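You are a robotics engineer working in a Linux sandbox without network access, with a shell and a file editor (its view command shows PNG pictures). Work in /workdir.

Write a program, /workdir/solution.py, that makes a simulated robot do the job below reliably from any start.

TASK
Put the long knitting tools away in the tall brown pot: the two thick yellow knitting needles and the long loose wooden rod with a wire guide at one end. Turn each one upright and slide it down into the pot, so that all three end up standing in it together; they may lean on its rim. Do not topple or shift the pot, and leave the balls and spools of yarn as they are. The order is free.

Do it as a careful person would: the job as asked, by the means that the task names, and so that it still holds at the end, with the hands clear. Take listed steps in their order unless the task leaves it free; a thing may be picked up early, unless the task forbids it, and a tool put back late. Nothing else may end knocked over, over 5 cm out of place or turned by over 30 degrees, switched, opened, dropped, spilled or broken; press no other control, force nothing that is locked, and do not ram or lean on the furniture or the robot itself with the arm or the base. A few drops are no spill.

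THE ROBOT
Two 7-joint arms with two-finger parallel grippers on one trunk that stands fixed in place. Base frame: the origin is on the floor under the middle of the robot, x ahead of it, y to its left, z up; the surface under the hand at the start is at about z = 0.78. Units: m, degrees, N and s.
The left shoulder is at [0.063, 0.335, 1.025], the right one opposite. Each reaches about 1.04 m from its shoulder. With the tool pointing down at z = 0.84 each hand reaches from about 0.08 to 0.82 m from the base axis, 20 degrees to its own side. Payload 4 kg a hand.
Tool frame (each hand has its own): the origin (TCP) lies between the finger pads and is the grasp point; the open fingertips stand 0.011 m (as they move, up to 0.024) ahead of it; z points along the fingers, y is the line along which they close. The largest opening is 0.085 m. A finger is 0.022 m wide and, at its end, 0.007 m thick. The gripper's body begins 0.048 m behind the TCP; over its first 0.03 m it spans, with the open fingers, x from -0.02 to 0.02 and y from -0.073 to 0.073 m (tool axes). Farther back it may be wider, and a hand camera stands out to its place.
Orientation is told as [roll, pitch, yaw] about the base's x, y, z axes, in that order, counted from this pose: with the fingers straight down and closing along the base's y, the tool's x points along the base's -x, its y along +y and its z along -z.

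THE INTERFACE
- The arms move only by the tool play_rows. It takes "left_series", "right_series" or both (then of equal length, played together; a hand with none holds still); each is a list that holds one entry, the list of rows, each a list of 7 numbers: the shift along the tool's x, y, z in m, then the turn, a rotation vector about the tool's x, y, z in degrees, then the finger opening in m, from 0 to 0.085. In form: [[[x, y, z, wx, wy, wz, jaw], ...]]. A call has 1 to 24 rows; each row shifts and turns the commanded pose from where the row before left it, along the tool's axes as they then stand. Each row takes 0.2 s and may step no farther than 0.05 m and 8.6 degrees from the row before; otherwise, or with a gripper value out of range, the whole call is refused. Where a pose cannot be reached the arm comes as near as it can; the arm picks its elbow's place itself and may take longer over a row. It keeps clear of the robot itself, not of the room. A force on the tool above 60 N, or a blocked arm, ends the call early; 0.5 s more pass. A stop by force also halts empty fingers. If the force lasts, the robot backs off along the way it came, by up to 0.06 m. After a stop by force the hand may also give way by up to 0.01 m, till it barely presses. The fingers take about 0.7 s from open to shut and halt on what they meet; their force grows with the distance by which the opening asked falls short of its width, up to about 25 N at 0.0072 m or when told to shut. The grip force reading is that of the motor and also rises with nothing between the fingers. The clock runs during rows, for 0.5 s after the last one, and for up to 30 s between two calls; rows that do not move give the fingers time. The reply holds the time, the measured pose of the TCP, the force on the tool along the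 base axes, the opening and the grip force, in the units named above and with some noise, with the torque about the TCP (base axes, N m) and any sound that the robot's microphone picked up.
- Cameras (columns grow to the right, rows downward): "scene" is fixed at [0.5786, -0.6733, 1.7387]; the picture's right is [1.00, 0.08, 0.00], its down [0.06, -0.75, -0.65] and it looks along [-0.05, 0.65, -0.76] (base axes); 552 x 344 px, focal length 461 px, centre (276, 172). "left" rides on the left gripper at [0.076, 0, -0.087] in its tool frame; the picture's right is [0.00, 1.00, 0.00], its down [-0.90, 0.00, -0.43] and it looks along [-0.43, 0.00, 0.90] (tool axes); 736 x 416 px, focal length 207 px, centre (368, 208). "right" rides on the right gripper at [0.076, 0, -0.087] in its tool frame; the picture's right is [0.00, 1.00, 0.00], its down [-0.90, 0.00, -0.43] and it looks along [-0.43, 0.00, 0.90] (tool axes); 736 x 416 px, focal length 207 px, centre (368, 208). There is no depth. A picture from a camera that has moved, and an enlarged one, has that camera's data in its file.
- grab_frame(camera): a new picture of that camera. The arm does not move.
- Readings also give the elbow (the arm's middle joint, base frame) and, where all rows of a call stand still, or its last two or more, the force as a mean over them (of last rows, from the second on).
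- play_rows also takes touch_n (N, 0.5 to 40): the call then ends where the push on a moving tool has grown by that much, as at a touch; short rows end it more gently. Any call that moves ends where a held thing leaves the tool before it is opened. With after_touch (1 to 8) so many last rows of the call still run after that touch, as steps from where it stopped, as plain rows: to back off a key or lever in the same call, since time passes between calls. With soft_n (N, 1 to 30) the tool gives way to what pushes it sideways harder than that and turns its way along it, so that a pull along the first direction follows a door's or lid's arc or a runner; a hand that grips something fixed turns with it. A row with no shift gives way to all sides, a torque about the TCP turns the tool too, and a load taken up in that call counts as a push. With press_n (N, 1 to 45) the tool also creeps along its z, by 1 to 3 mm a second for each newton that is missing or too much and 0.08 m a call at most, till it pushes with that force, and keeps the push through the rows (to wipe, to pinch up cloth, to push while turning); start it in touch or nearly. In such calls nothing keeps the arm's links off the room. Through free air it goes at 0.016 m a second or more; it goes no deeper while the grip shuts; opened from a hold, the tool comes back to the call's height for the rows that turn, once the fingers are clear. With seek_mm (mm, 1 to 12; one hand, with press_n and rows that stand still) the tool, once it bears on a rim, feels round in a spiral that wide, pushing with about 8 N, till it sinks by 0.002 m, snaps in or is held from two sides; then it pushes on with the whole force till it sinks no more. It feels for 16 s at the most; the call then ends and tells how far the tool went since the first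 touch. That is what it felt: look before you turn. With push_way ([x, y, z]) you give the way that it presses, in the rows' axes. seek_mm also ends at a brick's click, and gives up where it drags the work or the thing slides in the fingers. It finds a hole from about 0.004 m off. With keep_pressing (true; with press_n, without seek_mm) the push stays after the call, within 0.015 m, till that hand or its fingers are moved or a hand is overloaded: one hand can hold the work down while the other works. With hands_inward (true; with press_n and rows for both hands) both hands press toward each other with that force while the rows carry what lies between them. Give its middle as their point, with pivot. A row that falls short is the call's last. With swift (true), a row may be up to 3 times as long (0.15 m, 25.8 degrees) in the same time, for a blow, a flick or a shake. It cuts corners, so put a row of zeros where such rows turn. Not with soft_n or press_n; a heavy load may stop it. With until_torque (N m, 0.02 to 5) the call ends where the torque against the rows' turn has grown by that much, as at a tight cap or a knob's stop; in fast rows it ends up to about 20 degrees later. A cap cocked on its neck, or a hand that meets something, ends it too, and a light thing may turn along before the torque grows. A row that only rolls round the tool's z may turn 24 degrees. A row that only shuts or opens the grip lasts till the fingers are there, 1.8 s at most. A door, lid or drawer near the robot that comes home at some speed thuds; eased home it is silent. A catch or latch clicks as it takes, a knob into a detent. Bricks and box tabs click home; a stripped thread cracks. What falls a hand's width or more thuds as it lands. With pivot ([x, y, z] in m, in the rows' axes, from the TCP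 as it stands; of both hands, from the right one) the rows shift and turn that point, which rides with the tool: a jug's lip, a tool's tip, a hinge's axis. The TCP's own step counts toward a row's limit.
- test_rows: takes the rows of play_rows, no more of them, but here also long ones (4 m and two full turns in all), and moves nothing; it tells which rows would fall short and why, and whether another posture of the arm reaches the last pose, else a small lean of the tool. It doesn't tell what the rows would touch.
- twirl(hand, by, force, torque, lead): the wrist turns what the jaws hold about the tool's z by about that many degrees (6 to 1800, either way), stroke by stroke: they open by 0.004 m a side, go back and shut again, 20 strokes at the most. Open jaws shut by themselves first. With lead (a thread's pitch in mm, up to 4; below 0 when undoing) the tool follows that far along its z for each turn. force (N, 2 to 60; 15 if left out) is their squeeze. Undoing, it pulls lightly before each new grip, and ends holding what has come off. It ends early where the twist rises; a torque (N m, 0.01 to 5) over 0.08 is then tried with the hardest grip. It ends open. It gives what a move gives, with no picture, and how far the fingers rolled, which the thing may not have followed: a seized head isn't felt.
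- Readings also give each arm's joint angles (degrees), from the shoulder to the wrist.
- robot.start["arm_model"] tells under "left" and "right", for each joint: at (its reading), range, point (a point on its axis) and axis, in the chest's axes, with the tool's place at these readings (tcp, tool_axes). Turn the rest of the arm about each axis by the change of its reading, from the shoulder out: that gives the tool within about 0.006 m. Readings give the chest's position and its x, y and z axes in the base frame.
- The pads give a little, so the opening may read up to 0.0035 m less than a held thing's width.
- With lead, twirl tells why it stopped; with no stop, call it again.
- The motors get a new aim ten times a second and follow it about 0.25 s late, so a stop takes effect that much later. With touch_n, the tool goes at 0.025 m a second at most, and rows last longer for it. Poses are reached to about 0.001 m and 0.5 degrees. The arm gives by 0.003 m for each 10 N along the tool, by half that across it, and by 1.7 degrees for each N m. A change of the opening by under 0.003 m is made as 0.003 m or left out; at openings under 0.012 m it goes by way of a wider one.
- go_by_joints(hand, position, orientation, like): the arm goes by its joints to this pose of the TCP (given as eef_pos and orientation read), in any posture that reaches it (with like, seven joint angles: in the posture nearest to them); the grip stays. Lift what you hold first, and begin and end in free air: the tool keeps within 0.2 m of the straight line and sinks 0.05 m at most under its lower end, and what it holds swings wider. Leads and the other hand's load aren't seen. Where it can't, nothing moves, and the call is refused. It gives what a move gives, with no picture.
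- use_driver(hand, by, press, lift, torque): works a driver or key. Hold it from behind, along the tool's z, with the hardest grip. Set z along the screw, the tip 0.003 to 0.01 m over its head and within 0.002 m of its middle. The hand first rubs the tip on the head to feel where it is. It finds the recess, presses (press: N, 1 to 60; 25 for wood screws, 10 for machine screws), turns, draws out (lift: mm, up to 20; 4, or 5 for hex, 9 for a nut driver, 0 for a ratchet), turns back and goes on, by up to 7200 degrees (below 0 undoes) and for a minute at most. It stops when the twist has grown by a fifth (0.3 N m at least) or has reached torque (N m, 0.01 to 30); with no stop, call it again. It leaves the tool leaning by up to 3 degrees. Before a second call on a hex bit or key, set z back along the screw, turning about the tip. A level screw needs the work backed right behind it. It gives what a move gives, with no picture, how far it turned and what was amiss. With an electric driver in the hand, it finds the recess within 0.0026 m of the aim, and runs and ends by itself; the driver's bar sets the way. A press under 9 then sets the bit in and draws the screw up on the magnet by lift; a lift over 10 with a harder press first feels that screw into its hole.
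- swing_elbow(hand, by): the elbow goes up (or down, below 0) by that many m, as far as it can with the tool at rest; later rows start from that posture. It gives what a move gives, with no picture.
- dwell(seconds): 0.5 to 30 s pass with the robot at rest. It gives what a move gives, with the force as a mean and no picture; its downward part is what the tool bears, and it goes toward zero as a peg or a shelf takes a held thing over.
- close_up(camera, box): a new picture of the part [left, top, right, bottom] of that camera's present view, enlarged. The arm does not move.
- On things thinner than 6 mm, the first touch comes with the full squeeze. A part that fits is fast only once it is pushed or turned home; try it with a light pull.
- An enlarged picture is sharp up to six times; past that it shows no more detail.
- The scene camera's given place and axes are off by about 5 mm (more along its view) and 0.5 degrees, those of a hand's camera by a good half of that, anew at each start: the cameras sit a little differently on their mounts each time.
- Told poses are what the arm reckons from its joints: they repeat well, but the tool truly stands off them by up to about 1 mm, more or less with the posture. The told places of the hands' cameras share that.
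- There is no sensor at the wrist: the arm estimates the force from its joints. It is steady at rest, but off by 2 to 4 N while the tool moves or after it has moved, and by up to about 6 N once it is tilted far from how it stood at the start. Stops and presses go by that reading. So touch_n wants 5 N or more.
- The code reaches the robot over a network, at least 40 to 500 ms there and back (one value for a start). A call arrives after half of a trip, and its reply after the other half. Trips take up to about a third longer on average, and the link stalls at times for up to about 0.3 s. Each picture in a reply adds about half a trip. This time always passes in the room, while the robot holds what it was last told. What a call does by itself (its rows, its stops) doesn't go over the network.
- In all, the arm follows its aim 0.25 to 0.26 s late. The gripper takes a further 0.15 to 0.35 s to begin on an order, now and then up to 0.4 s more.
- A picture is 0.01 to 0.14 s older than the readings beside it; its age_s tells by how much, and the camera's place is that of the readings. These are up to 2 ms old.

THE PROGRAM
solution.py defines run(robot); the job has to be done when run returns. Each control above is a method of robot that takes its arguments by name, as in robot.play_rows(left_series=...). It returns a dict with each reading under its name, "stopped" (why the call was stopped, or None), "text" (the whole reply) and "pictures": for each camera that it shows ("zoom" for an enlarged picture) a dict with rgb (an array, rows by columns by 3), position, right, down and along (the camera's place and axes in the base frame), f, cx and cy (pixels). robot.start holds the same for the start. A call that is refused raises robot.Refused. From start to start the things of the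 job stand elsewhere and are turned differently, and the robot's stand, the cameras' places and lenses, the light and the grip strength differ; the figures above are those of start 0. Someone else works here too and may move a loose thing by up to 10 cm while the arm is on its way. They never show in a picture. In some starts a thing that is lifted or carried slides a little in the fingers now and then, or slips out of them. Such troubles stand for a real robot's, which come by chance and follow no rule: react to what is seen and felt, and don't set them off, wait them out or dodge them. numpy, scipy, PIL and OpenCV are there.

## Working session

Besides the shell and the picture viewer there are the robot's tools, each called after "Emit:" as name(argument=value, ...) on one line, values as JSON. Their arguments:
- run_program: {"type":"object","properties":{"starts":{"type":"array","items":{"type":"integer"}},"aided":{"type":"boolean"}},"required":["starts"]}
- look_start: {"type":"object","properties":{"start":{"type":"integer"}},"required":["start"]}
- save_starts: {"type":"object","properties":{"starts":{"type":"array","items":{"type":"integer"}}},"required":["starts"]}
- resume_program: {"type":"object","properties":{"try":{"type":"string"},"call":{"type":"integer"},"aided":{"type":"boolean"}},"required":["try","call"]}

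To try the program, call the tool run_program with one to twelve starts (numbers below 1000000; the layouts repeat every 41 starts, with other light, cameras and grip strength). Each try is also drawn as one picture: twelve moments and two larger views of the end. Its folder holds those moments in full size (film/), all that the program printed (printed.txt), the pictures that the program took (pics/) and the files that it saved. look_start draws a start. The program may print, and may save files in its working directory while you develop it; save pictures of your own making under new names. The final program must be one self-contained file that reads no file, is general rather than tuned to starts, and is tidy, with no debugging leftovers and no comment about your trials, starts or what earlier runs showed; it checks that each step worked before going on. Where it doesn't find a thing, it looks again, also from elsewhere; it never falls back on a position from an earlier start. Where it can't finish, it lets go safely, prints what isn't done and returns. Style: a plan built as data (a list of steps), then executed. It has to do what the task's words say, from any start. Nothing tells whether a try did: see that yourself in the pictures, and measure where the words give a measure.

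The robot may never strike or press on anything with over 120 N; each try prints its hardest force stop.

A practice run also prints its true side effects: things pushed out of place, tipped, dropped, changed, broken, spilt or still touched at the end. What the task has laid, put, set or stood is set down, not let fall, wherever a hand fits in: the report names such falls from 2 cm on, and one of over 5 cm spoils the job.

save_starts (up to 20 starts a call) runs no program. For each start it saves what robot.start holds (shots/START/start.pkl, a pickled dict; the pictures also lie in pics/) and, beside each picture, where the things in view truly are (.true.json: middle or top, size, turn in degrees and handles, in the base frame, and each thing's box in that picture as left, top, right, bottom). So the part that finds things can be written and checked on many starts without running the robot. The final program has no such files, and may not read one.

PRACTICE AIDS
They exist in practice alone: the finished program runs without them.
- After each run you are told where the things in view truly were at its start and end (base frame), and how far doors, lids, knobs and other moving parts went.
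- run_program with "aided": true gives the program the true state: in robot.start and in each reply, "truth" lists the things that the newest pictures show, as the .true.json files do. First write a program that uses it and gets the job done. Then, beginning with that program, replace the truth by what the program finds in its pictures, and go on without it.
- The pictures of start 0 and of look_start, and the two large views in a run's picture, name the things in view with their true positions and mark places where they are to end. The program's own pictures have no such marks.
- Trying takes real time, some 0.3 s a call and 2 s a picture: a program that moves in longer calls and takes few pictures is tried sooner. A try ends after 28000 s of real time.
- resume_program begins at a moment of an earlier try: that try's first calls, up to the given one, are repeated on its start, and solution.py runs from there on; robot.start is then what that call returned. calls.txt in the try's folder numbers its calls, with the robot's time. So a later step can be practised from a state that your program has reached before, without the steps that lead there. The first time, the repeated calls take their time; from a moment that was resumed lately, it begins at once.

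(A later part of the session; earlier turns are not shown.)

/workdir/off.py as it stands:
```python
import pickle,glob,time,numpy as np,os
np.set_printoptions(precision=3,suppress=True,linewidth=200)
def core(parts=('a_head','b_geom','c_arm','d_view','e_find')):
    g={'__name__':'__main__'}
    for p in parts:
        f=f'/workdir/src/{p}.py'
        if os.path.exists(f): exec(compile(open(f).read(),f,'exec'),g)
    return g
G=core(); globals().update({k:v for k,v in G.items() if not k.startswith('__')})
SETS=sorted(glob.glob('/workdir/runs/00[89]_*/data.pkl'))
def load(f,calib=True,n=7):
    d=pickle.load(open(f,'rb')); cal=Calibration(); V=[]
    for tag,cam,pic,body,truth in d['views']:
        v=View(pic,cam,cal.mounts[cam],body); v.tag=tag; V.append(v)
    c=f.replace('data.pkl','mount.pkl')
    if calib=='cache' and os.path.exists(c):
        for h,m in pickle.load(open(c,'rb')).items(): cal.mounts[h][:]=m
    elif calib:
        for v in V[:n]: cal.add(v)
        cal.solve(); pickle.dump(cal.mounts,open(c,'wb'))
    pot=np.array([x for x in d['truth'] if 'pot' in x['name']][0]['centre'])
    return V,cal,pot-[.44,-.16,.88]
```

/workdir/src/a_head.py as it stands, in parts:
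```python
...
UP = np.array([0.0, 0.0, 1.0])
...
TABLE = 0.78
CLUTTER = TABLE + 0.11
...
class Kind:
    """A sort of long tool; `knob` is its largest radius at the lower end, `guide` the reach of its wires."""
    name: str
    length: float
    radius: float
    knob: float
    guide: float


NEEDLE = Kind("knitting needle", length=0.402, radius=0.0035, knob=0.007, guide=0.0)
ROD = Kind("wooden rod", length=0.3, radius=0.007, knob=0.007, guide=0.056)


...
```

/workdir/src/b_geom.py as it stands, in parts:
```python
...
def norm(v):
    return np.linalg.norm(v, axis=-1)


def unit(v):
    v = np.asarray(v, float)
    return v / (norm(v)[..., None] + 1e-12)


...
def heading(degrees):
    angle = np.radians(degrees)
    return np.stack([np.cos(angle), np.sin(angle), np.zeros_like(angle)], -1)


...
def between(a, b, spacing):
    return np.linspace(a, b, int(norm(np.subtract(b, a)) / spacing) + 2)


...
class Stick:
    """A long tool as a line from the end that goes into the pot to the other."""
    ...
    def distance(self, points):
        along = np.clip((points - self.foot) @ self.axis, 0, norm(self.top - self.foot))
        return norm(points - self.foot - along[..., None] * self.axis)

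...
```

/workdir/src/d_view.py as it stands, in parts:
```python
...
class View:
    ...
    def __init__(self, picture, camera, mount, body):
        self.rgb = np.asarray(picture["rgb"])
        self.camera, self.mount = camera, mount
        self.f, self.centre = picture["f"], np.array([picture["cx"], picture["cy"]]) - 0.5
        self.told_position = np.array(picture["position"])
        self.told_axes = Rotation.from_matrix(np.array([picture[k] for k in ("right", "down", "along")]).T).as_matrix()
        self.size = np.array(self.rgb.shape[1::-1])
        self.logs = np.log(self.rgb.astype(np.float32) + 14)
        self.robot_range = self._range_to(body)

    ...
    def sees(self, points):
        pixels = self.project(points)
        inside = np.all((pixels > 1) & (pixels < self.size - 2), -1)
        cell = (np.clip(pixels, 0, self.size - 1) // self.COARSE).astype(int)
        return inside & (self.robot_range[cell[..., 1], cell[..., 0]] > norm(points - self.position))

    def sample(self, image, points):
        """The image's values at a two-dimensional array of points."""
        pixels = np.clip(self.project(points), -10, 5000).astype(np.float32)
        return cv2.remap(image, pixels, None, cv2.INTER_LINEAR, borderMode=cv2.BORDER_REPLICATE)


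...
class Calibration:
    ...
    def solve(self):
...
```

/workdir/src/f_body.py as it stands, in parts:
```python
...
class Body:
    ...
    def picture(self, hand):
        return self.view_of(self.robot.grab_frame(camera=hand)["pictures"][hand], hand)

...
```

View /workdir/v/a.png

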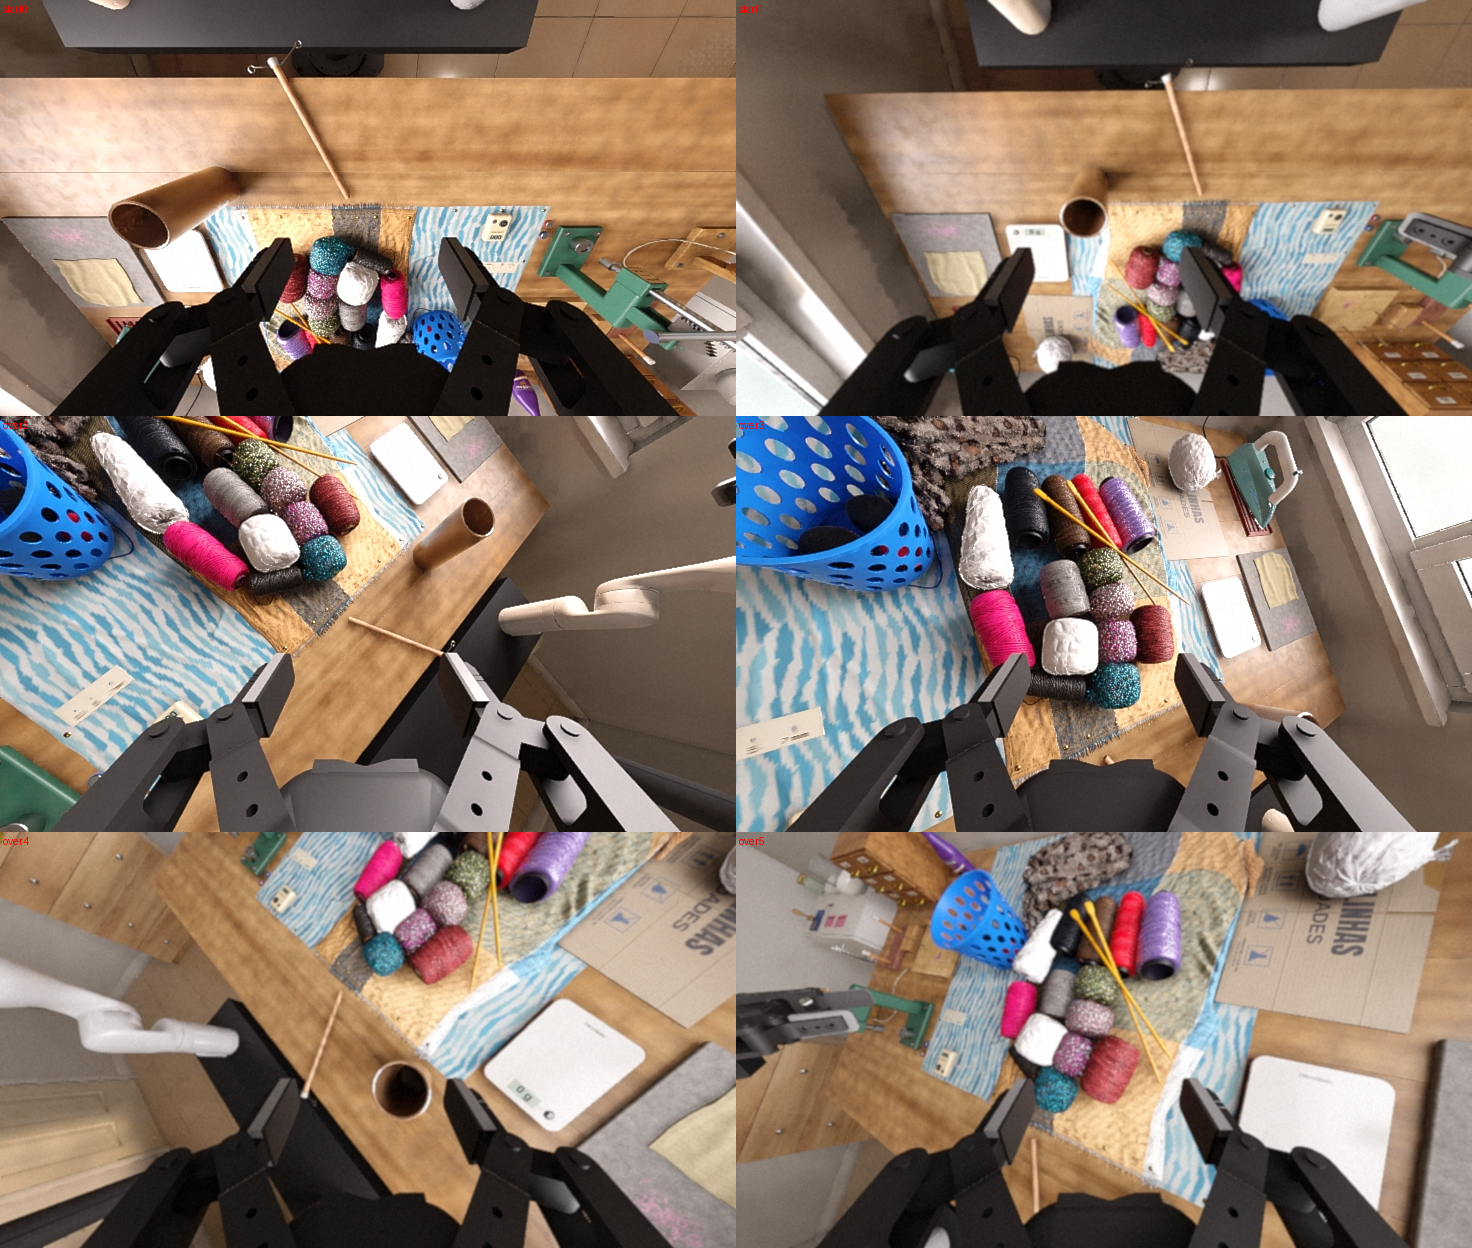

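View /workdir/v/b.png

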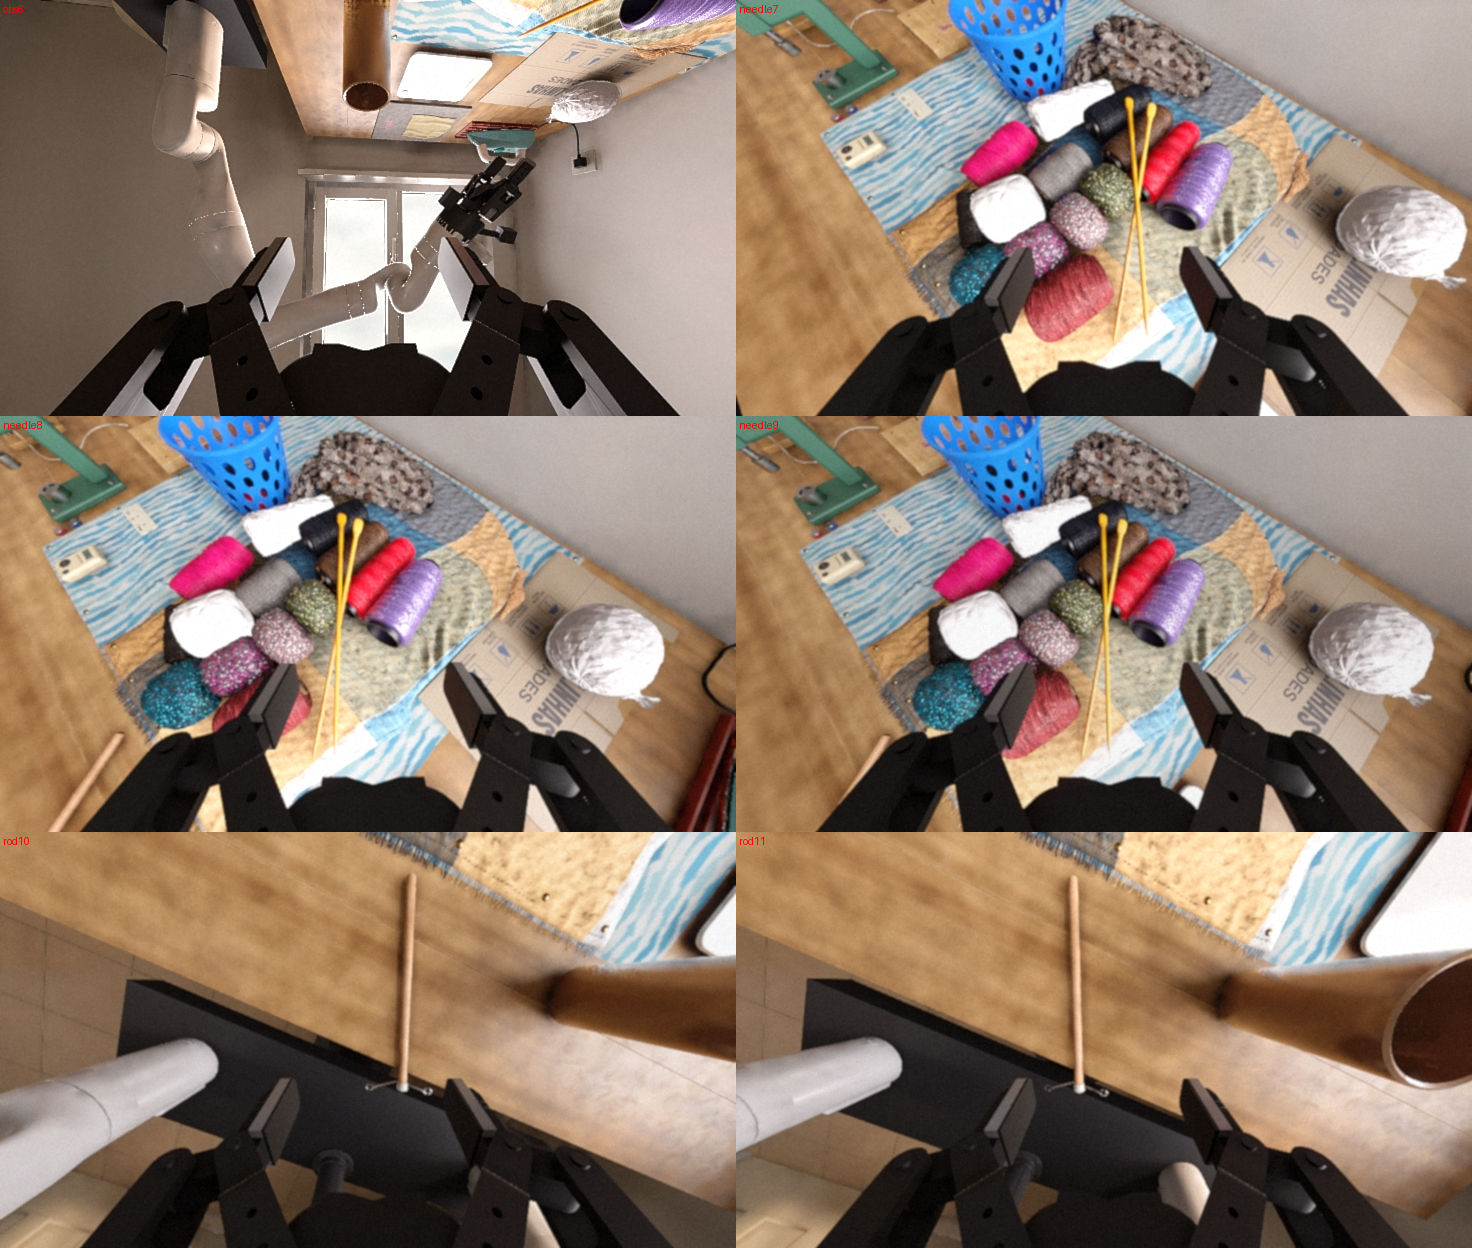

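```bash
cd /workdir; python3 - <<'EOF'
import re
s=open('src/a_head.py').read()
s=s.replace('''    """A sort of long tool; `knob` is its largest radius at the lower end, `guide` the reach of its wires."""
    name: str
    length: float
    radius: float
    knob: float
    guide: float


NEEDLE = Kind("knitting needle", length=0.402, radius=0.0035, knob=0.007, guide=0.0)
ROD = Kind("wooden rod", length=0.3, radius=0.007, knob=0.007, guide=0.056)
''','''    """A sort of long tool. `knob` is its largest radius at the lower end and `guide` the reach of its wires.
    `tints` are mixes of log red, green and blue in which it stands out by about 1 from what is beside it."""
    name: str
    length: float
    radius: float
    knob: float
    guide: float
    tints: tuple


NEEDLE = Kind("knitting needle", length=0.402, radius=0.0035, knob=0.007, guide=0.0, tints=((1.0, 3.0, -4.0),))
ROD = Kind("wooden rod", length=0.3, radius=0.007, knob=0.007, guide=0.056,
           tints=((0.0, -12.0, 12.0), (1.0, 1.0, 1.0), (3.0, 0.0, -3.0)))
''')
open('src/a_head.py','w').write(s)
EOF
cat > src/e_find.py <<'EOF'
# ---------------------------------------------------------------- finding the long tools

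def sheet(centre, u, v, half_u, half_v, step):
    """A grid of points on a plane."""
    a, b = np.meshgrid(np.arange(-half_u, half_u, step), np.arange(-half_v, half_v, step))
    return np.asarray(centre) + a[..., None] * u + b[..., None] * v


def best_run(values):
    """The slice with the largest sum."""
    total = np.concatenate([[0], np.cumsum(values)])
    end = int(np.argmax(total - np.minimum.accumulate(total)))
    return slice(int(np.argmin(total[:end + 1])), end)


def ridge_points(image, usable):
    """Middles of bright lines some four pixels wide: places, normal angles and weights."""
    image = cv2.GaussianBlur(image, (0, 0), 0.9)
    soft = cv2.GaussianBlur(image, (0, 0), 1.5)
    xx, yy, xy = (cv2.Sobel(soft, -1, *order) for order in ((2, 0), (0, 2), (1, 1)))
    xx_wide, yy_wide, xy_wide = (cv2.GaussianBlur(part, (0, 0), 0.8) for part in (xx, yy, xy))
    angle = 0.5 * np.arctan2(-2 * xy_wide, yy_wide - xx_wide)
    bend = np.hypot(xx - yy, 2 * xy) - xx - yy
    grid = np.indices(image.shape, np.float32)[::-1].transpose(1, 2, 0)
    normal = np.stack([np.cos(angle), np.sin(angle)], -1)

    def beside(source, distance):
        return np.maximum(*(cv2.remap(source, grid + s * distance * normal, None, cv2.INTER_LINEAR) for s in (-1, 1)))

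    contrast = image - beside(image, 4.0)
    chosen = usable & (contrast > 0.2) & (bend >= beside(bend, 1.0))
    return grid[chosen], angle[chosen], np.minimum(contrast[chosen], 1)


def straight_runs(places, angles, weights, shortest, count):
    """The strongest straight stretches among ridge points, as pairs of end points."""
    bins = (np.round(np.degrees(angles) * 2).astype(int)[:, None] + np.arange(-14, 15)) % 360
    theta = np.radians(bins / 2)
    cells = bins * 4000 + np.round(places[:, :1] * np.cos(theta) + places[:, 1:] * np.sin(theta)).astype(int) + 2000
    keys, cells = np.unique(cells, return_inverse=True)
    cells, weights, runs = cells.reshape(bins.shape), weights.copy(), []
    for _ in range(count if len(places) else 0):
        votes = np.bincount(cells.ravel(), np.repeat(weights, bins.shape[1]))
        key = keys[np.argmax(np.convolve(votes, (0.6, 1, 0.6), "same"))]
        normal = heading(key // 4000 / 2)[:2]
        along = np.array([-normal[1], normal[0]])
        near = np.flatnonzero((np.abs(places @ normal - (key % 4000 - 2000)) < 1.3) & (weights > 0)
                              & (np.abs(np.sin(angles - np.radians(key // 4000 / 2))) < 0.25))
        if len(near) < 5:
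            break
        steps = np.round(places[near] @ along).astype(int)
        steps -= steps.min()
        run = best_run(np.minimum(np.bincount(steps, weights[near]), 1.5) - 0.2)
        members = places[near[(steps >= run.start) & (steps < run.stop)]]
        weights[near] = 0
        if run.stop - run.start > shortest:
            middle = members.mean(0)
            direction = np.linalg.svd(members - middle, full_matrices=False)[2][0]
            spread = (members - middle) @ direction
            runs.append(middle + np.outer([spread.min(), spread.max()], direction))
    return runs


def lines_on(view, kind, plane, count=8):
    """Lines that look like this kind of tool, as they fall on a plane (centre, two axes, two half sizes)."""
    grid = sheet(*plane, 0.55 * kind.radius)
    usable = cv2.erode(view.sees(grid).astype(np.uint8), np.ones((5, 5), np.uint8)) > 0
    logs, step_u, step_v = view.sample(view.logs, grid), grid[0, 1] - grid[0, 0], grid[1, 0] - grid[0, 0]
    return [grid[0, 0] + run[:, :1] * step_u + run[:, 1:] * step_v for tint in np.float32(kind.tints)
            for run in straight_runs(*ridge_points(logs @ tint, usable), 0.07 / norm(step_u), count)]


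def crossed(view, line, other_view, other_line):
    """The stretch in space that two cameras' lines have in common, or None."""
    sights = [(v.position, unit(ends - v.position)) for v, ends in ((view, line), (other_view, other_line))]
    normals = np.array([unit(np.cross(*rays)) for _, rays in sights])
    axis = np.cross(*normals)
    if norm(axis) < 0.12:
        return None
    spans = []
    for (eye, rays), (other_eye, _), normal in zip(sights, sights[::-1], normals[::-1]):
        ranges = (other_eye - eye) @ normal / (rays @ normal)
        if ranges.min() < 0.05:
            return None
        spans.append(eye + ranges[:, None] * rays)
    ends, axis = np.vstack(spans), unit(axis)
    along = ends @ axis
    shared = min(along[:2].max(), along[2:].max()) - max(along[:2].min(), along[2:].min())
    return ends[np.argsort(along)[1:3]] if shared > 0.05 else None


def contrasts(view, kind, points, axis, offsets=(0.0,), wider=0.0):
    """How much a line stands out from both its sides, at points along it and at offsets across it."""
    sight = points - view.position
    across = unit(np.cross(axis, sight))[:, None]
    grid = points[:, None] + across * np.asarray(offsets)[:, None]
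    side = across * (kind.radius + wider + 0.001 + 1.8 * norm(sight) / view.lens_f)[:, None, None]
    left, core_a, core_b, right = (view.sample(view.logs, grid + shift) @ np.float32(kind.tints).T
                                   for shift in (-side, -0.4 * kind.radius * across, 0.4 * kind.radius * across, side))
    left, core, right = (cv2.blur(part, (1, 3)).reshape(part.shape) for part in (left, (core_a + core_b) / 2, right))
    return (core - np.maximum(left, right)).max(-1)


def apart_from(view, points, kind, others):
    """Which points do not run into other tools in this picture."""
    rays, apart = unit(points - view.position), np.ones(len(points), bool)
    for stick in others:
        spots = between(stick.foot, stick.top, 0.003) - view.position
        angles = np.sqrt(np.clip(2 - 2 * rays @ unit(spots).T, 0, None))
        apart &= (angles - (kind.radius + stick.kind.radius) / norm(spots)).min(1) > 1.5 / view.lens_f
    return apart


def evidence(views, kind, points, others=(), wider=0.0):
    """For points on a line: how well the pictures show a tool there (0 to 1) and how many of them can tell."""
    total, count = np.zeros(len(points)), np.zeros(len(points))
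    for view in views:
        seen = view.sees(points)
        if seen.any():
            seen &= apart_from(view, points, kind, others)
            shown = contrasts(view, kind, points, unit(points[-1] - points[0]), (-0.0015, 0, 0.0015), wider).max(1)
            total, count = total + seen * np.clip(2 * shown - 0.3, 0, 1), count + seen
    return total / np.maximum(count, 1), count


def placed(views, stick, others=(), play=0.3):
    """The tool slid along its line to where it is seen best, with its score."""
    step, kind = 0.003, stick.kind
    size, spare = round(kind.length / step), round(play / step)
    points = stick.middle + np.outer((np.arange(size + 2 * spare + 1) - size / 2 - spare) * step, stick.axis)
    shown, count = evidence(views, kind, points, others, wider=kind.knob - kind.radius)
    gains = np.convolve((shown - 0.35) * np.sqrt(count), np.ones(size + 1), "valid")
    gains -= 1e-3 * np.abs(np.arange(len(gains)) - spare)
    best = np.flatnonzero(gains > gains.max() - 0.3)
    first = best[len(best) // 2]
    return Stick(kind, points[first], points[first + size]), gains[first] / size


def fitted(views, stick, others=(), reach=0.006, slack=np.eye(3) * 0.01):
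    """The tool's line drawn onto the middle of what the pictures show; `slack` is how far its ends may go."""
    for _ in range(3):
        shares = np.linspace(0.02, 0.98, 100)
        points, offsets = stick.foot + np.outer(shares, stick.top - stick.foot), np.linspace(-reach, reach, 25)
        rows, misses = [], []
        for view in views:
            seen = (view.sees(points) & apart_from(view, points, stick.kind, others)).reshape(-1, 4).all(1)
            strips = contrasts(view, stick.kind, points, stick.axis, offsets).reshape(-1, 4, len(offsets)).mean(1)
            for block in np.flatnonzero(seen & (strips.max(1) > 0.25)):
                strip, share = strips[block], shares[4 * block:4 * block + 4].mean()
                peak = best_run(strip - 0.6 * strip.max())
                sight = stick.foot + share * (stick.top - stick.foot) - view.position
                trust = min(strip.max(), 1) / (0.0004 + 0.3 * norm(sight) / view.lens_f)
                across = unit(np.cross(stick.axis, sight)) @ slack
                rows.append(trust * np.concatenate([(1 - share) * across, share * across]))
                misses.append(trust * np.average(offsets[peak], weights=strip[peak] - 0.6 * strip.max()))
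        if len(rows) < 4:
            break
        rows, misses, weights = np.array(rows), np.array(misses), np.ones(len(rows))
        for _ in range(8):
            shift = np.linalg.solve(rows.T * weights @ rows + np.eye(6), rows.T * weights @ misses)
            weights = 1 / (1 + (rows @ shift - misses) ** 2)
        stick = Stick(stick.kind, stick.foot + slack @ shift[:3], stick.top + slack @ shift[3:])
        reach = max(0.7 * reach, 1.2 * stick.kind.radius)
    return stick


def find_sticks(views, kind, plane_for, plausible, wanted, others=()):
    """Up to `wanted` tools of a kind that several pictures agree on, best first."""
    lines = [(view, line) for view in views for line in lines_on(view, kind, plane_for(view))]
    spans = [crossed(*a, *b) for a, b in itertools.combinations(lines, 2) if a[0] is not b[0]]
    guesses = [Stick(kind, *span) for span in spans if span is not None and plausible(Stick(kind, *span))]
    guesses = sorted((placed(views, guess) for guess in guesses), key=lambda guess: -guess[1])
    found = []
    while len(found) < wanted:
        known = [*others, *found]
        fresh = [stick for stick, _ in guesses
                 if all(max(k.distance(stick.foot), k.distance(stick.top)) > 0.015 for k in found)]
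        fresh = sorted(fresh[:40], key=lambda stick: -placed(views, stick, known, 0.03)[1])[:4]
        rated = [placed(views, fitted(views, stick, known), known, 0.06) for stick in fresh]
        stick, score = max((r for r in rated if plausible(r[0])), key=lambda r: r[1], default=(None, 0))
        LOG(kind.name, "guesses", len(guesses), "score", score)  # DEV
        if score < 0.15:
            break
        found.append(stick)
    for index, stick in enumerate(found):
        known = [*others, *found[:index], *found[index + 1:]]
        found[index] = placed(views, fitted(views, stick, known), known, 0.03)[0]
    return found


BENCH = ((0.62, 0.0, TABLE + 0.03), heading(0), heading(90), 0.55, 0.6)


def lies_on_bench(stick):
    low, high = sorted((stick.foot[2], stick.top[2]))
    return TABLE - 0.015 < low < CLUTTER and high < CLUTTER + 0.08 and abs(stick.axis[2]) < 0.55

EOF
python3 - <<'EOF'
s=open('/workdir/src/d_view.py').read()
s=s.replace('''        self.told_position = np''','''        self.lens_f = min(self.f, LENS_F * 6) if False else self.f
        self.told_position = np''').replace("min(self.f, LENS_F * 6) if False else self.f","self.f")
open('/workdir/src/d_view.py','w').write(s)
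s=open('/workdir/off.py').read()
s=s.replace("g={'__name__':'__main__'}","g={'__name__':'__main__','LOG':lambda *a:(print(*a) if os.environ.get('V') else None)}")
s+='''
def truth_sticks(off):
    def mk(kind,c,h,sl):
        a=heading(h)*np.cos(np.radians(sl))+UP*np.sin(np.radians(sl)); c=np.array(c)+off
        return Stick(kind,c+a*kind.length/2,c-a*kind.length/2)
    return mk(NEEDLE,(.864,.018,.862),47,2),mk(NEEDLE,(.837,-.003,.844),42,15),mk(ROD,(.333,.087,.787),25,0)
def show(s,off=0):
    a=s.axis if s.axis[0]>0 else -s.axis
    return f"{s.middle-off} h={np.degrees(np.arctan2(a[1],a[0])):.1f} sl={np.degrees(np.arcsin(a[2])):.1f}"
'''
open('/workdir/off.py','w').write(s)
EOF
cat > t6.py <<'EOF'
from off import *
for f in SETS:
    V,cal,off=load(f,'cache'); t=time.time()
    n=find_sticks(V[:6],NEEDLE,lambda v:BENCH,lies_on_bench,3); t1=time.time()
    r=find_sticks(V[:6],ROD,lambda v:BENCH,lies_on_bench,2,n)
    print(f[14:-9],f'{t1-t:.1f} {time.time()-t1:.1f}')
    for s in sorted(n,key=lambda s:-s.middle[2])+r: print('   ',s.kind.name[:3],show(s,off))
EOF
V=1 python3 t6.py
```

```text
knitting needle guesses 67 score 1.3843968971742133
knitting needle guesses 67 score 0.667525301201835
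knitting needle guesses 67 score 0.4299065072108202
wooden rod guesses 240 score 1.5398640810025277
wooden rod guesses 240 score 1.3479268544026977
008_start0 2.1 3.1
    kni [0.874 0.026 0.866] h=45.9 sl=2.0
    kni [0.845 0.002 0.852] h=33.8 sl=14.7
    kni [ 1.086 -0.567  0.781] h=-1.9 sl=-1.2
    woo [0.503 0.038 0.789] h=88.7 sl=0.3
    woo [0.337 0.08  0.799] h=24.6 sl=0.4
knitting needle guesses 66 score 1.3598280784533827
knitting needle guesses 66 score 0.7153513038670305
knitting needle guesses 66 score 0.0
wooden rod guesses 202 score 1.5583386231199408
wooden rod guesses 202 score 1.3812947908823745
009_start1 1.9 2.7
    kni [0.871 0.025 0.863] h=46.0 sl=1.6
    kni [0.843 0.001 0.847] h=34.2 sl=14.9
    woo [0.504 0.052 0.782] h=89.0 sl=0.4
    woo [0.334 0.077 0.791] h=24.9 sl=-0.1
knitting needle guesses 61 score 1.3076743416843868
knitting needle guesses 61 score 0.7340026169906766
knitting needle guesses 61 score 0.6422081259240384
wooden rod guesses 271 score 1.5311184095337054
wooden rod guesses 271 score 1.2073247686380992
009_start10 2.1 3.4
    kni [0.868 0.025 0.863] h=46.0 sl=1.5
    kni [0.838 0.001 0.847] h=34.4 sl=14.8
    kni [ 0.216 -0.28   0.776] h=89.9 sl=0.6
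    woo [0.504 0.163 0.781] h=-90.0 sl=1.1
    woo [0.336 0.078 0.791] h=24.9 sl=-0.3
knitting needle guesses 43 score 1.3082877385282983
knitting needle guesses 43 score 0.5897289758045938
knitting needle guesses 43 score 0.11107035271686609
wooden rod guesses 187 score 1.5592471062973974
wooden rod guesses 187 score 1.3588154861434532
009_start16 1.8 2.9
    kni [0.87  0.026 0.864] h=46.0 sl=1.8
    kni [0.843 0.003 0.848] h=34.3 sl=14.5
    woo [0.503 0.05  0.783] h=89.0 sl=0.9
    woo [0.336 0.079 0.792] h=24.8 sl=-0.2
knitting needle guesses 69 score 1.2371553826262445
knitting needle guesses 69 score 0.48830603316996096
knitting needle guesses 69 score 0.454625276629087
wooden rod guesses 215 score 1.4690846513292701
wooden rod guesses 215 score 1.22602783987741
009_start2 2.2 3.2
    kni [0.871 0.027 0.862] h=45.9 sl=1.7
    kni [ 0.719 -0.446  0.787] h=-0.2 sl=-0.4
    kni [ 0.59  -0.241  0.786] h=0.3 sl=0.0
    woo [0.504 0.078 0.781] h=89.5 sl=0.2
    woo [0.337 0.08  0.785] h=24.8 sl=0.1
knitting needle guesses 80 score 1.3350685313878845
knitting needle guesses 80 score 0.484163617272811
knitting needle guesses 80 score 0.4827209986262661
wooden rod guesses 225 score 1.5340335903878883
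wooden rod guesses 225 score 1.2165873363813124
009_start23 2.3 3.2
    kni [0.868 0.025 0.863] h=45.8 sl=0.9
    kni [0.84  0.004 0.849] h=35.1 sl=14.2
    kni [ 0.591 -0.242  0.791] h=0.3 sl=-0.3
    woo [0.504 0.078 0.782] h=89.5 sl=0.4
    woo [0.336 0.078 0.791] h=24.9 sl=-0.0
knitting needle guesses 73 score 1.2629649046282196
knitting needle guesses 73 score 0.6663534628413079
knitting needle guesses 73 score 0.46247276653226416
wooden rod guesses 207 score 1.398298788099892
wooden rod guesses 207 score 1.1509683457249091
009_start25 2.2 3.1
    kni [0.868 0.022 0.86 ] h=46.0 sl=1.4
    kni [0.843 0.002 0.846] h=34.3 sl=14.8
    kni [ 0.591 -0.244  0.787] h=0.2 sl=-0.3
    woo [0.504 0.042 0.78 ] h=89.3 sl=0.4
    woo [0.338 0.079 0.788] h=25.0 sl=-0.2
knitting needle guesses 56 score 1.4618952934007516
knitting needle guesses 56 score 0.6989201043621984
knitting needle guesses 56 score 0.22230640019541195
wooden rod guesses 225 score 1.550704449845905
wooden rod guesses 225 score 1.2706103762877492
009_start3 2.1 3.4
    kni [0.872 0.023 0.86 ] h=46.0 sl=1.3
    kni [ 0.844 -0.     0.845] h=34.4 sl=15.0
    kni [ 0.593 -0.246  0.786] h=0.0 sl=-0.1
    woo [0.505 0.036 0.779] h=89.1 sl=0.2
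    woo [0.334 0.076 0.786] h=24.8 sl=0.4
knitting needle guesses 48 score 1.2499027782309111
knitting needle guesses 48 score 0.5601520756655324
knitting needle guesses 48 score 0.2202848690896294
wooden rod guesses 255 score 1.5510999127590208
wooden rod guesses 255 score 1.1778635765411691
009_start30 1.9 3.5
    kni [0.871 0.025 0.862] h=45.8 sl=1.3
    kni [0.844 0.002 0.846] h=34.1 sl=14.0
    kni [ 0.754 -0.243  0.787] h=-0.1 sl=-0.4
    woo [0.505 0.125 0.781] h=-89.9 sl=0.3
    woo [0.337 0.076 0.789] h=24.9 sl=-0.1
knitting needle guesses 62 score 1.3838412922125405
knitting needle guesses 62 score 0.6373871058265219
knitting needle guesses 62 score 0.3263904595402929
wooden rod guesses 251 score 1.4821034167547067
wooden rod guesses 251 score 1.3252289935971866
009_start6 2.0 3.3
    kni [0.871 0.023 0.861] h=45.9 sl=1.4
    kni [0.845 0.001 0.846] h=34.2 sl=14.1
    kni [ 1.06  -0.553  0.785] h=-1.2 sl=-1.3
    woo [0.504 0.037 0.781] h=89.0 sl=1.0
    woo [0.327 0.073 0.786] h=24.7 sl=0.6
knitting needle guesses 45 score 1.4144374590642645
knitting needle guesses 45 score 0.6790390113025659
knitting needle guesses 45 score 0.3102811693930779
wooden rod guesses 221 score 1.4832517089328021
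wooden rod guesses 221 score 1.1229031744138274
009_start9 1.9 3.1
    kni [0.868 0.026 0.864] h=46.0 sl=1.6
    kni [0.842 0.004 0.85 ] h=34.3 sl=14.9
    kni [ 1.074 -0.498  0.816] h=6.0 sl=3.4
    woo [0.503 0.17  0.782] h=89.9 sl=-0.6
    woo [0.333 0.078 0.793] h=24.8 sl=-0.3
```

```bash
cd /workdir; sed -i 's/mk(NEEDLE,(.864,.018,.862),47,2),mk(NEEDLE,(.837,-.003,.844),42,15),mk(ROD,(.333,.087,.787),25,0)/mk(NEEDLE,(.864,.018,.862),46,1.6),mk(NEEDLE,(.837,-.003,.844),34.3,14.8),mk(ROD,(.335,.078,.787),24.9,0)/' off.py
cat > t7.py <<'EOF'
from off import *
import pickle
def stats(V,s):
    P=np.linspace(s.foot,s.top,100); C=[];K=[]
    for v in V:
        seen=v.sees(P)
        if seen.sum()<10: continue
        c=contrasts(v,s.kind,P,s.axis,(-.0015,0,.0015)).max(1)[seen]; L=v.sample(v.logs,P[:,None])[:,0][seen]
        C+=list(c);K+=list(L)
    C=np.array(C);K=np.array(K)
    return f"con {np.percentile(C,[10,30,50,80])} G-B {np.percentile(K[:,1]-K[:,2],[10,50,90])} R-G {np.percentile(K[:,0]-K[:,1],[10,50,90])} L {np.median(K[:,1]):.2f}"
for f in SETS[:11:2]:
    V,cal,off=load(f,'cache'); t=time.time()
    n=find_sticks(V[:6],NEEDLE,lambda v:BENCH,lies_on_bench,3); t1=time.time()
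    r=find_sticks(V[:6],ROD,lambda v:BENCH,lies_on_bench,3,n)
    print(f[14:-9],[np.round(np.median(v.logs[...,1]-v.logs[...,2]),2) for v in V[:2]])
    for s in n+r: print('   ',s.kind.name[:3],np.round(s.middle-off,2),stats(V[:6],s))
EOF
python3 t7.py
```

```text
008_start0 [np.float32(0.13), np.float32(0.09)]
    kni [0.87 0.03 0.87] con [0.513 1.209 1.777 2.673] G-B [0.309 0.796 1.143] R-G [0.166 0.236 0.35 ] L 5.15
    kni [0.85 0.   0.85] con [-0.259  0.553  1.022  1.66 ] G-B [0.235 0.624 0.959] R-G [0.18  0.249 0.407] L 5.08
    kni [ 1.09 -0.57  0.78] con [0.025 0.429 0.556 0.75 ] G-B [0.208 0.327 0.396] R-G [0.245 0.781 0.865] L 3.73
    woo [0.5  0.04 0.79] con [1.014 1.308 1.494 1.809] G-B [-0.022  0.094  0.131] R-G [-0.025  0.095  0.127] L 5.17
    woo [0.34 0.08 0.8 ] con [1.052 1.595 1.981 2.245] G-B [0.155 0.175 0.211] R-G [0.159 0.189 0.209] L 5.26
    woo [ 0.98 -0.17  0.8 ] con [0.241 0.822 1.492 2.114] G-B [-0.116 -0.077  0.148] R-G [-0.245 -0.152  0.14 ] L 5.32
009_start10 [np.float32(0.18), np.float32(0.3)]
    kni [0.87 0.02 0.86] con [0.882 1.84  2.49  3.282] G-B [0.542 1.023 1.381] R-G [0.247 0.376 0.544] L 4.92
    kni [0.84 0.   0.85] con [-0.092  0.785  1.607  2.791] G-B [0.045 0.997 1.465] R-G [0.282 0.493 0.723] L 4.72
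    kni [ 0.22 -0.28  0.78] con [0.032 0.398 0.623 1.031] G-B [0.216 0.591 0.795] R-G [0.154 0.424 0.737] L 3.91
    woo [0.5  0.16 0.78] con [0.842 1.22  1.519 2.059] G-B [0.03  0.175 0.372] R-G [-0.039  0.148  0.374] L 4.98
    woo [0.34 0.08 0.79] con [0.211 1.253 1.629 2.468] G-B [0.151 0.286 0.381] R-G [0.148 0.225 0.414] L 5.22
    woo [0.96 0.01 0.83] con [0.009 0.895 1.402 2.253] G-B [-0.344 -0.194  0.367] R-G [0.287 1.65  2.231] L 3.53
009_start2 [np.float32(0.16), np.float32(0.15)]
    kni [0.87 0.03 0.86] con [0.302 1.044 1.454 2.589] G-B [0.268 0.698 1.11 ] R-G [0.137 0.235 0.321] L 5.09
    kni [ 0.72 -0.45  0.79] con [0.025 0.275 0.395 0.595] G-B [0.122 0.241 0.406] R-G [0.136 0.214 0.322] L 4.58
    kni [ 0.59 -0.24  0.79] con [-0.094  0.034  0.605  1.197] G-B [0.135 0.264 0.441] R-G [0.133 0.231 0.393] L 4.45
    woo [0.5  0.08 0.78] con [0.638 0.95  1.167 1.568] G-B [0.016 0.119 0.155] R-G [-0.015  0.089  0.117] L 5.22
    woo [0.34 0.08 0.79] con [0.815 1.863 2.185 2.711] G-B [0.131 0.181 0.211] R-G [0.08  0.131 0.171] L 5.43
    woo [ 0.99 -0.16  0.79] con [0.3   1.068 1.579 2.102] G-B [-0.076 -0.037  0.257] R-G [-0.199 -0.132  0.219] L 5.33
009_start25 [np.float32(0.15), np.float32(0.15)]
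    kni [0.87 0.02 0.86] con [0.213 1.607 2.294 3.293] G-B [0.375 0.886 1.272] R-G [0.145 0.279 0.372] L 5.04
    kni [0.84 0.   0.85] con [-0.115  0.738  1.612  2.503] G-B [0.102 0.814 1.157] R-G [0.146 0.308 0.495] L 4.96
    kni [ 0.59 -0.24  0.79] con [-0.042  0.037  0.669  1.222] G-B [0.161 0.278 0.435] R-G [0.155 0.253 0.371] L 4.47
    woo [0.5  0.04 0.78] con [0.653 1.143 1.418 1.857] G-B [0.01  0.129 0.162] R-G [-0.025  0.096  0.126] L 5.20
    woo [0.34 0.08 0.79] con [0.159 1.377 1.828 2.351] G-B [0.058 0.204 0.251] R-G [0.099 0.186 0.223] L 5.33
    woo [ 0.97 -0.16  0.79] con [0.232 0.64  1.468 1.935] G-B [-0.095 -0.047  0.128] R-G [-0.234 -0.178  0.149] L 5.41
009_start30 [np.float32(0.1), np.float32(0.09)]
    kni [0.87 0.02 0.86] con [0.503 1.346 2.151 3.506] G-B [0.232 0.904 1.217] R-G [0.183 0.294 0.385] L 4.96
    kni [0.84 0.   0.85] con [-0.107  0.422  1.11   2.284] G-B [-0.005  0.637  1.165] R-G [0.175 0.334 0.586] L 4.82
    kni [ 0.75 -0.24  0.79] con [-0.011  0.067  0.329  1.077] G-B [0.047 0.134 0.309] R-G [0.099 0.236 0.458] L 4.40
    woo [0.51 0.13 0.78] con [0.744 0.986 1.205 1.56 ] G-B [-0.043  0.067  0.136] R-G [-0.019  0.079  0.141] L 5.21
    woo [0.34 0.08 0.79] con [0.028 1.098 1.436 2.311] G-B [0.001 0.133 0.17 ] R-G [0.042 0.093 0.174] L 5.48
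    woo [0.97 0.01 0.84] con [-0.103  0.376  1.025  2.264] G-B [-0.534 -0.297  0.077] R-G [0.207 1.209 1.866] L 3.70
009_start9 [np.float32(0.1), np.float32(0.05)]
    kni [0.87 0.03 0.86] con [0.826 1.616 2.347 3.122] G-B [0.367 0.836 1.173] R-G [0.137 0.245 0.379] L 5.21
    kni [0.84 0.   0.85] con [-0.073  0.681  1.262  2.271] G-B [-0.032  0.603  1.126] R-G [0.133 0.243 0.546] L 5.12
    kni [ 1.07 -0.5   0.82] con [-0.081  0.278  0.448  1.391] G-B [0.104 0.264 0.351] R-G [0.162 0.258 1.131] L 3.72
    woo [0.5  0.17 0.78] con [0.77  1.041 1.313 1.693] G-B [-0.078  0.036  0.136] R-G [-0.067  0.027  0.131] L 5.19
    woo [0.33 0.08 0.79] con [0.087 0.963 1.392 1.899] G-B [-0.034  0.123  0.17 ] R-G [0.002 0.057 0.188] L 5.40
    woo [0.94 0.09 0.88] con [-0.228  0.306  0.828  3.166] G-B [-0.29   0.026  0.667] R-G [-0.008  0.268  1.203] L 4.60
```

```bash
cd /workdir; python3 - <<'EOF'
s=open('src/a_head.py').read()
s=s.replace('''    `tints` are mixes of log red, green and blue in which it stands out by about 1 from what is beside it."""''','''    `tints` are mixes of log red, green and blue in which it stands out by about 1 from what is beside it;
    `hues` are the least and greatest log ratios of red to green and of green to blue that it shows."""''')
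s=s.replace('''    tints: tuple
''','''    tints: tuple
    hues: tuple
''')
s=s.replace('''guide=0.0, tints=((1.0, 3.0, -4.0),))''','''guide=0.0,
              tints=((0.75, 2.25, -3.0),), hues=((-0.05, 0.33), (0.85, 3.0)))''')
s=s.replace('''(3.0, 0.0, -3.0)))''','''(3.0, 0.0, -3.0)), hues=((-0.02, -0.02), (0.6, 0.6)))''')
open('src/a_head.py','w').write(s)
s=open('src/e_find.py').read()
s=s.replace('''    left, core_a, core_b, right = (view.sample(view.logs, grid + shift) @ np.float32(kind.tints).T
                                   for shift in (-side, -0.4 * kind.radius * across, 0.4 * kind.radius * across, side))
    left, core, right = (cv2.blur(part, (1, 3)).reshape(part.shape) for part in (left, (core_a + core_b) / 2, right))
    return (core - np.maximum(left, right)).max(-1)
''','''    left, core_a, core_b, right = (cv2.blur(view.sample(view.logs, grid + shift), (1, 3))
                                   for shift in (-side, -0.4 * kind.radius * across, 0.4 * kind.radius * across, side))
    core, tints = (core_a + core_b) / 2, np.float32(kind.tints).T
    return np.minimum((core - left) @ tints, (core - right) @ tints).max(-1) * hue_fit(kind, core)
''')
s=s.replace('''def ridge_points(''','''def hue_fit(kind, logs):
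    """1 for colours that this kind of tool can have, fading to 0 for others."""
    hue, (low, high) = -np.diff(logs), np.float32(kind.hues)
    return np.clip(1 + np.minimum(hue - low, high - hue).min(-1) / 0.15, 0, 1)


def ridge_points(''')
s=s.replace('''    return [grid[0, 0] + run''','''    usable &= hue_fit(kind, cv2.blur(logs, (3, 3))) > 0.3
    return [grid[0, 0] + run''')
s=s.replace('''            total, count = total + seen * np.clip(2 * shown - 0.3, 0, 1), count + seen
    return total / np.maximum(count, 1), count''','''            weight = seen * np.minimum(kind.radius * view.lens_f / norm(points - view.position), 2) ** 2
            total, count = total + weight * np.clip(2 * shown - 0.3, 0, 1), count + weight
    return total / np.maximum(count, 1e-6), np.minimum(count / 3, 1)''')
s=s.replace("how well the pictures show a tool there (0 to 1) and how many of them can tell.","how much the pictures show a tool there, and how well they can tell (both 0 to 1).")
a=s.index('def placed'); b=s.index('def fitted')
s=s[:a]+'''def placed(views, stick, others=(), play=0.3):
    """The tool slid along its line to where it is seen best, and a score that is high if it is seen to end there."""
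    step, kind, beyond = 0.003, stick.kind, 20
    size, spare = round(kind.length / step) + 1, round(play / step)
    reach = np.arange(size + 2 * (spare + beyond))
    points = stick.middle + np.outer((reach - reach.mean()) * step, stick.axis)
    shown, weight = evidence(views, kind, points, others, wider=kind.knob - kind.radius)
    gains = np.convolve(((shown - 0.35) * weight)[beyond:-beyond], np.ones(size), "valid")
    gains -= 0.002 * np.abs(np.arange(len(gains)) - spare)
    best = np.flatnonzero(gains > gains.max() - 0.15)
    first = best[len(best) // 2] + beyond
    inside, before, after = (np.sum(shown[a:b] * weight[a:b]) / (np.sum(weight[a:b]) + 0.1 * (b - a)) for a, b in (
        (first, first + size), (first - beyond, first - 4), (first + size + 4, first + size + beyond)))
    return Stick(kind, points[first], points[first + size - 1]), inside - 0.7 * max(before, after)


'''+s[b:]
s=s.replace("if score < 0.15:","if score < 0.1:")
open('src/e_find.py','w').write(s)
EOF
cat > t6.py <<'EOF'
from off import *
for f in SETS:
    V,cal,off=load(f,'cache'); t=time.time()
    n=find_sticks(V[:6],NEEDLE,lambda v:BENCH,lies_on_bench,3); t1=time.time()
    r=find_sticks(V[:6],ROD,lambda v:BENCH,lies_on_bench,2,n[:2])
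    print(f[14:-9],f'{t1-t:.1f} {time.time()-t1:.1f}')
    for s in n+r: print('   ',s.kind.name[:3],show(s,off),f'{placed(V[:6],s,[o for o in n if o is not s],.01)[1]:.2f}')
EOF
python3 t6.py
```

```text
008_start0 2.1 2.4
    kni [0.873 0.026 0.867] h=45.9 sl=1.8 0.78
    kni [0.842 0.    0.852] h=33.9 sl=14.8 0.55
    kni [ 1.101 -0.567  0.78 ] h=-1.7 sl=-0.9 0.27
    woo [0.332 0.078 0.799] h=24.5 sl=0.3 0.84
    woo [ 0.664 -0.246  0.789] h=-0.0 sl=-0.3 0.55
009_start1 1.9 2.1
    kni [0.869 0.022 0.863] h=46.0 sl=1.7 0.80
    kni [0.841 0.    0.846] h=34.3 sl=15.1 0.63
    woo [0.331 0.076 0.791] h=24.9 sl=-0.1 0.83
    woo [ 0.644 -0.244  0.787] h=-1.2 sl=-1.6 0.49
009_start10 2.3 2.7
    kni [0.868 0.024 0.863] h=46.0 sl=1.5 0.83
    kni [ 0.836 -0.     0.846] h=34.3 sl=14.8 0.67
    kni [ 0.723 -0.449  0.787] h=2.4 sl=1.1 0.45
    woo [0.332 0.077 0.791] h=24.9 sl=-0.3 0.62
    woo [ 0.652 -0.242  0.789] h=0.2 sl=-0.2 0.60
009_start16 1.9 2.3
    kni [0.868 0.024 0.864] h=46.0 sl=1.8 0.75
    kni [0.84  0.002 0.848] h=34.3 sl=14.8 0.50
    woo [0.331 0.076 0.792] h=24.7 sl=-0.2 0.85
    woo [ 0.643 -0.243  0.788] h=0.3 sl=0.0 0.52
009_start2 2.1 2.3
    kni [0.873 0.028 0.861] h=45.8 sl=1.5 0.70
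    kni [0.838 0.001 0.846] h=35.2 sl=16.1 0.40
    kni [ 0.644 -0.242  0.785] h=0.2 sl=0.2 0.23
    woo [0.332 0.077 0.785] h=24.8 sl=0.2 0.78
    woo [ 0.638 -0.242  0.786] h=0.6 sl=0.3 0.00
009_start23 2.3 2.4
    kni [0.869 0.025 0.863] h=45.8 sl=1.0 0.69
    kni [0.838 0.003 0.848] h=35.0 sl=14.8 0.44
    kni [ 0.641 -0.241  0.79 ] h=0.1 sl=-0.2 0.25
    woo [0.33  0.075 0.791] h=24.9 sl=-0.1 0.77
    woo [ 0.688 -0.444  0.789] h=-0.1 sl=-0.3 0.67
009_start25 2.3 2.3
    kni [0.87  0.024 0.86 ] h=45.9 sl=1.3 0.78
    kni [0.842 0.002 0.845] h=34.2 sl=14.7 0.64
    kni [ 1.117 -0.548  0.784] h=-0.0 sl=-0.0 0.59
    woo [0.331 0.076 0.788] h=25.0 sl=-0.1 0.71
    woo [ 0.649 -0.244  0.786] h=0.5 sl=0.1 0.64
009_start3 2.1 2.5
    kni [0.872 0.023 0.86 ] h=46.0 sl=1.3 0.81
    kni [ 0.841 -0.002  0.845] h=34.5 sl=15.1 0.60
    kni [ 0.698 -0.243  0.789] h=2.7 sl=2.8 0.21
    woo [0.33  0.074 0.786] h=24.8 sl=0.3 0.78
    woo [ 0.689 -0.45   0.785] h=-1.7 sl=-1.6 0.66
009_start30 1.8 2.6
    kni [0.869 0.023 0.862] h=45.8 sl=1.3 0.76
    kni [0.844 0.002 0.847] h=34.2 sl=14.0 0.55
    kni [ 0.218 -0.07   0.781] h=-89.7 sl=-0.0 0.14
    woo [0.335 0.075 0.789] h=24.9 sl=-0.1 0.71
    woo [ 0.644 -0.244  0.787] h=0.6 sl=0.2 0.57
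009_start6 1.8 2.4
    kni [0.871 0.022 0.861] h=45.9 sl=1.3 0.75
    kni [ 0.843 -0.     0.846] h=34.2 sl=14.0 0.50
    woo [0.328 0.074 0.786] h=24.8 sl=0.5 0.81
    woo [ 1.022 -0.172  0.792] h=-5.3 sl=0.1 0.46
009_start9 1.7 2.1
    kni [0.868 0.026 0.864] h=46.0 sl=1.6 0.82
    kni [0.841 0.003 0.849] h=34.4 sl=14.9 0.61
    woo [0.331 0.076 0.793] h=24.8 sl=-0.2 0.71
    woo [ 0.814 -0.005  0.868] h=47.7 sl=6.2 0.48
```

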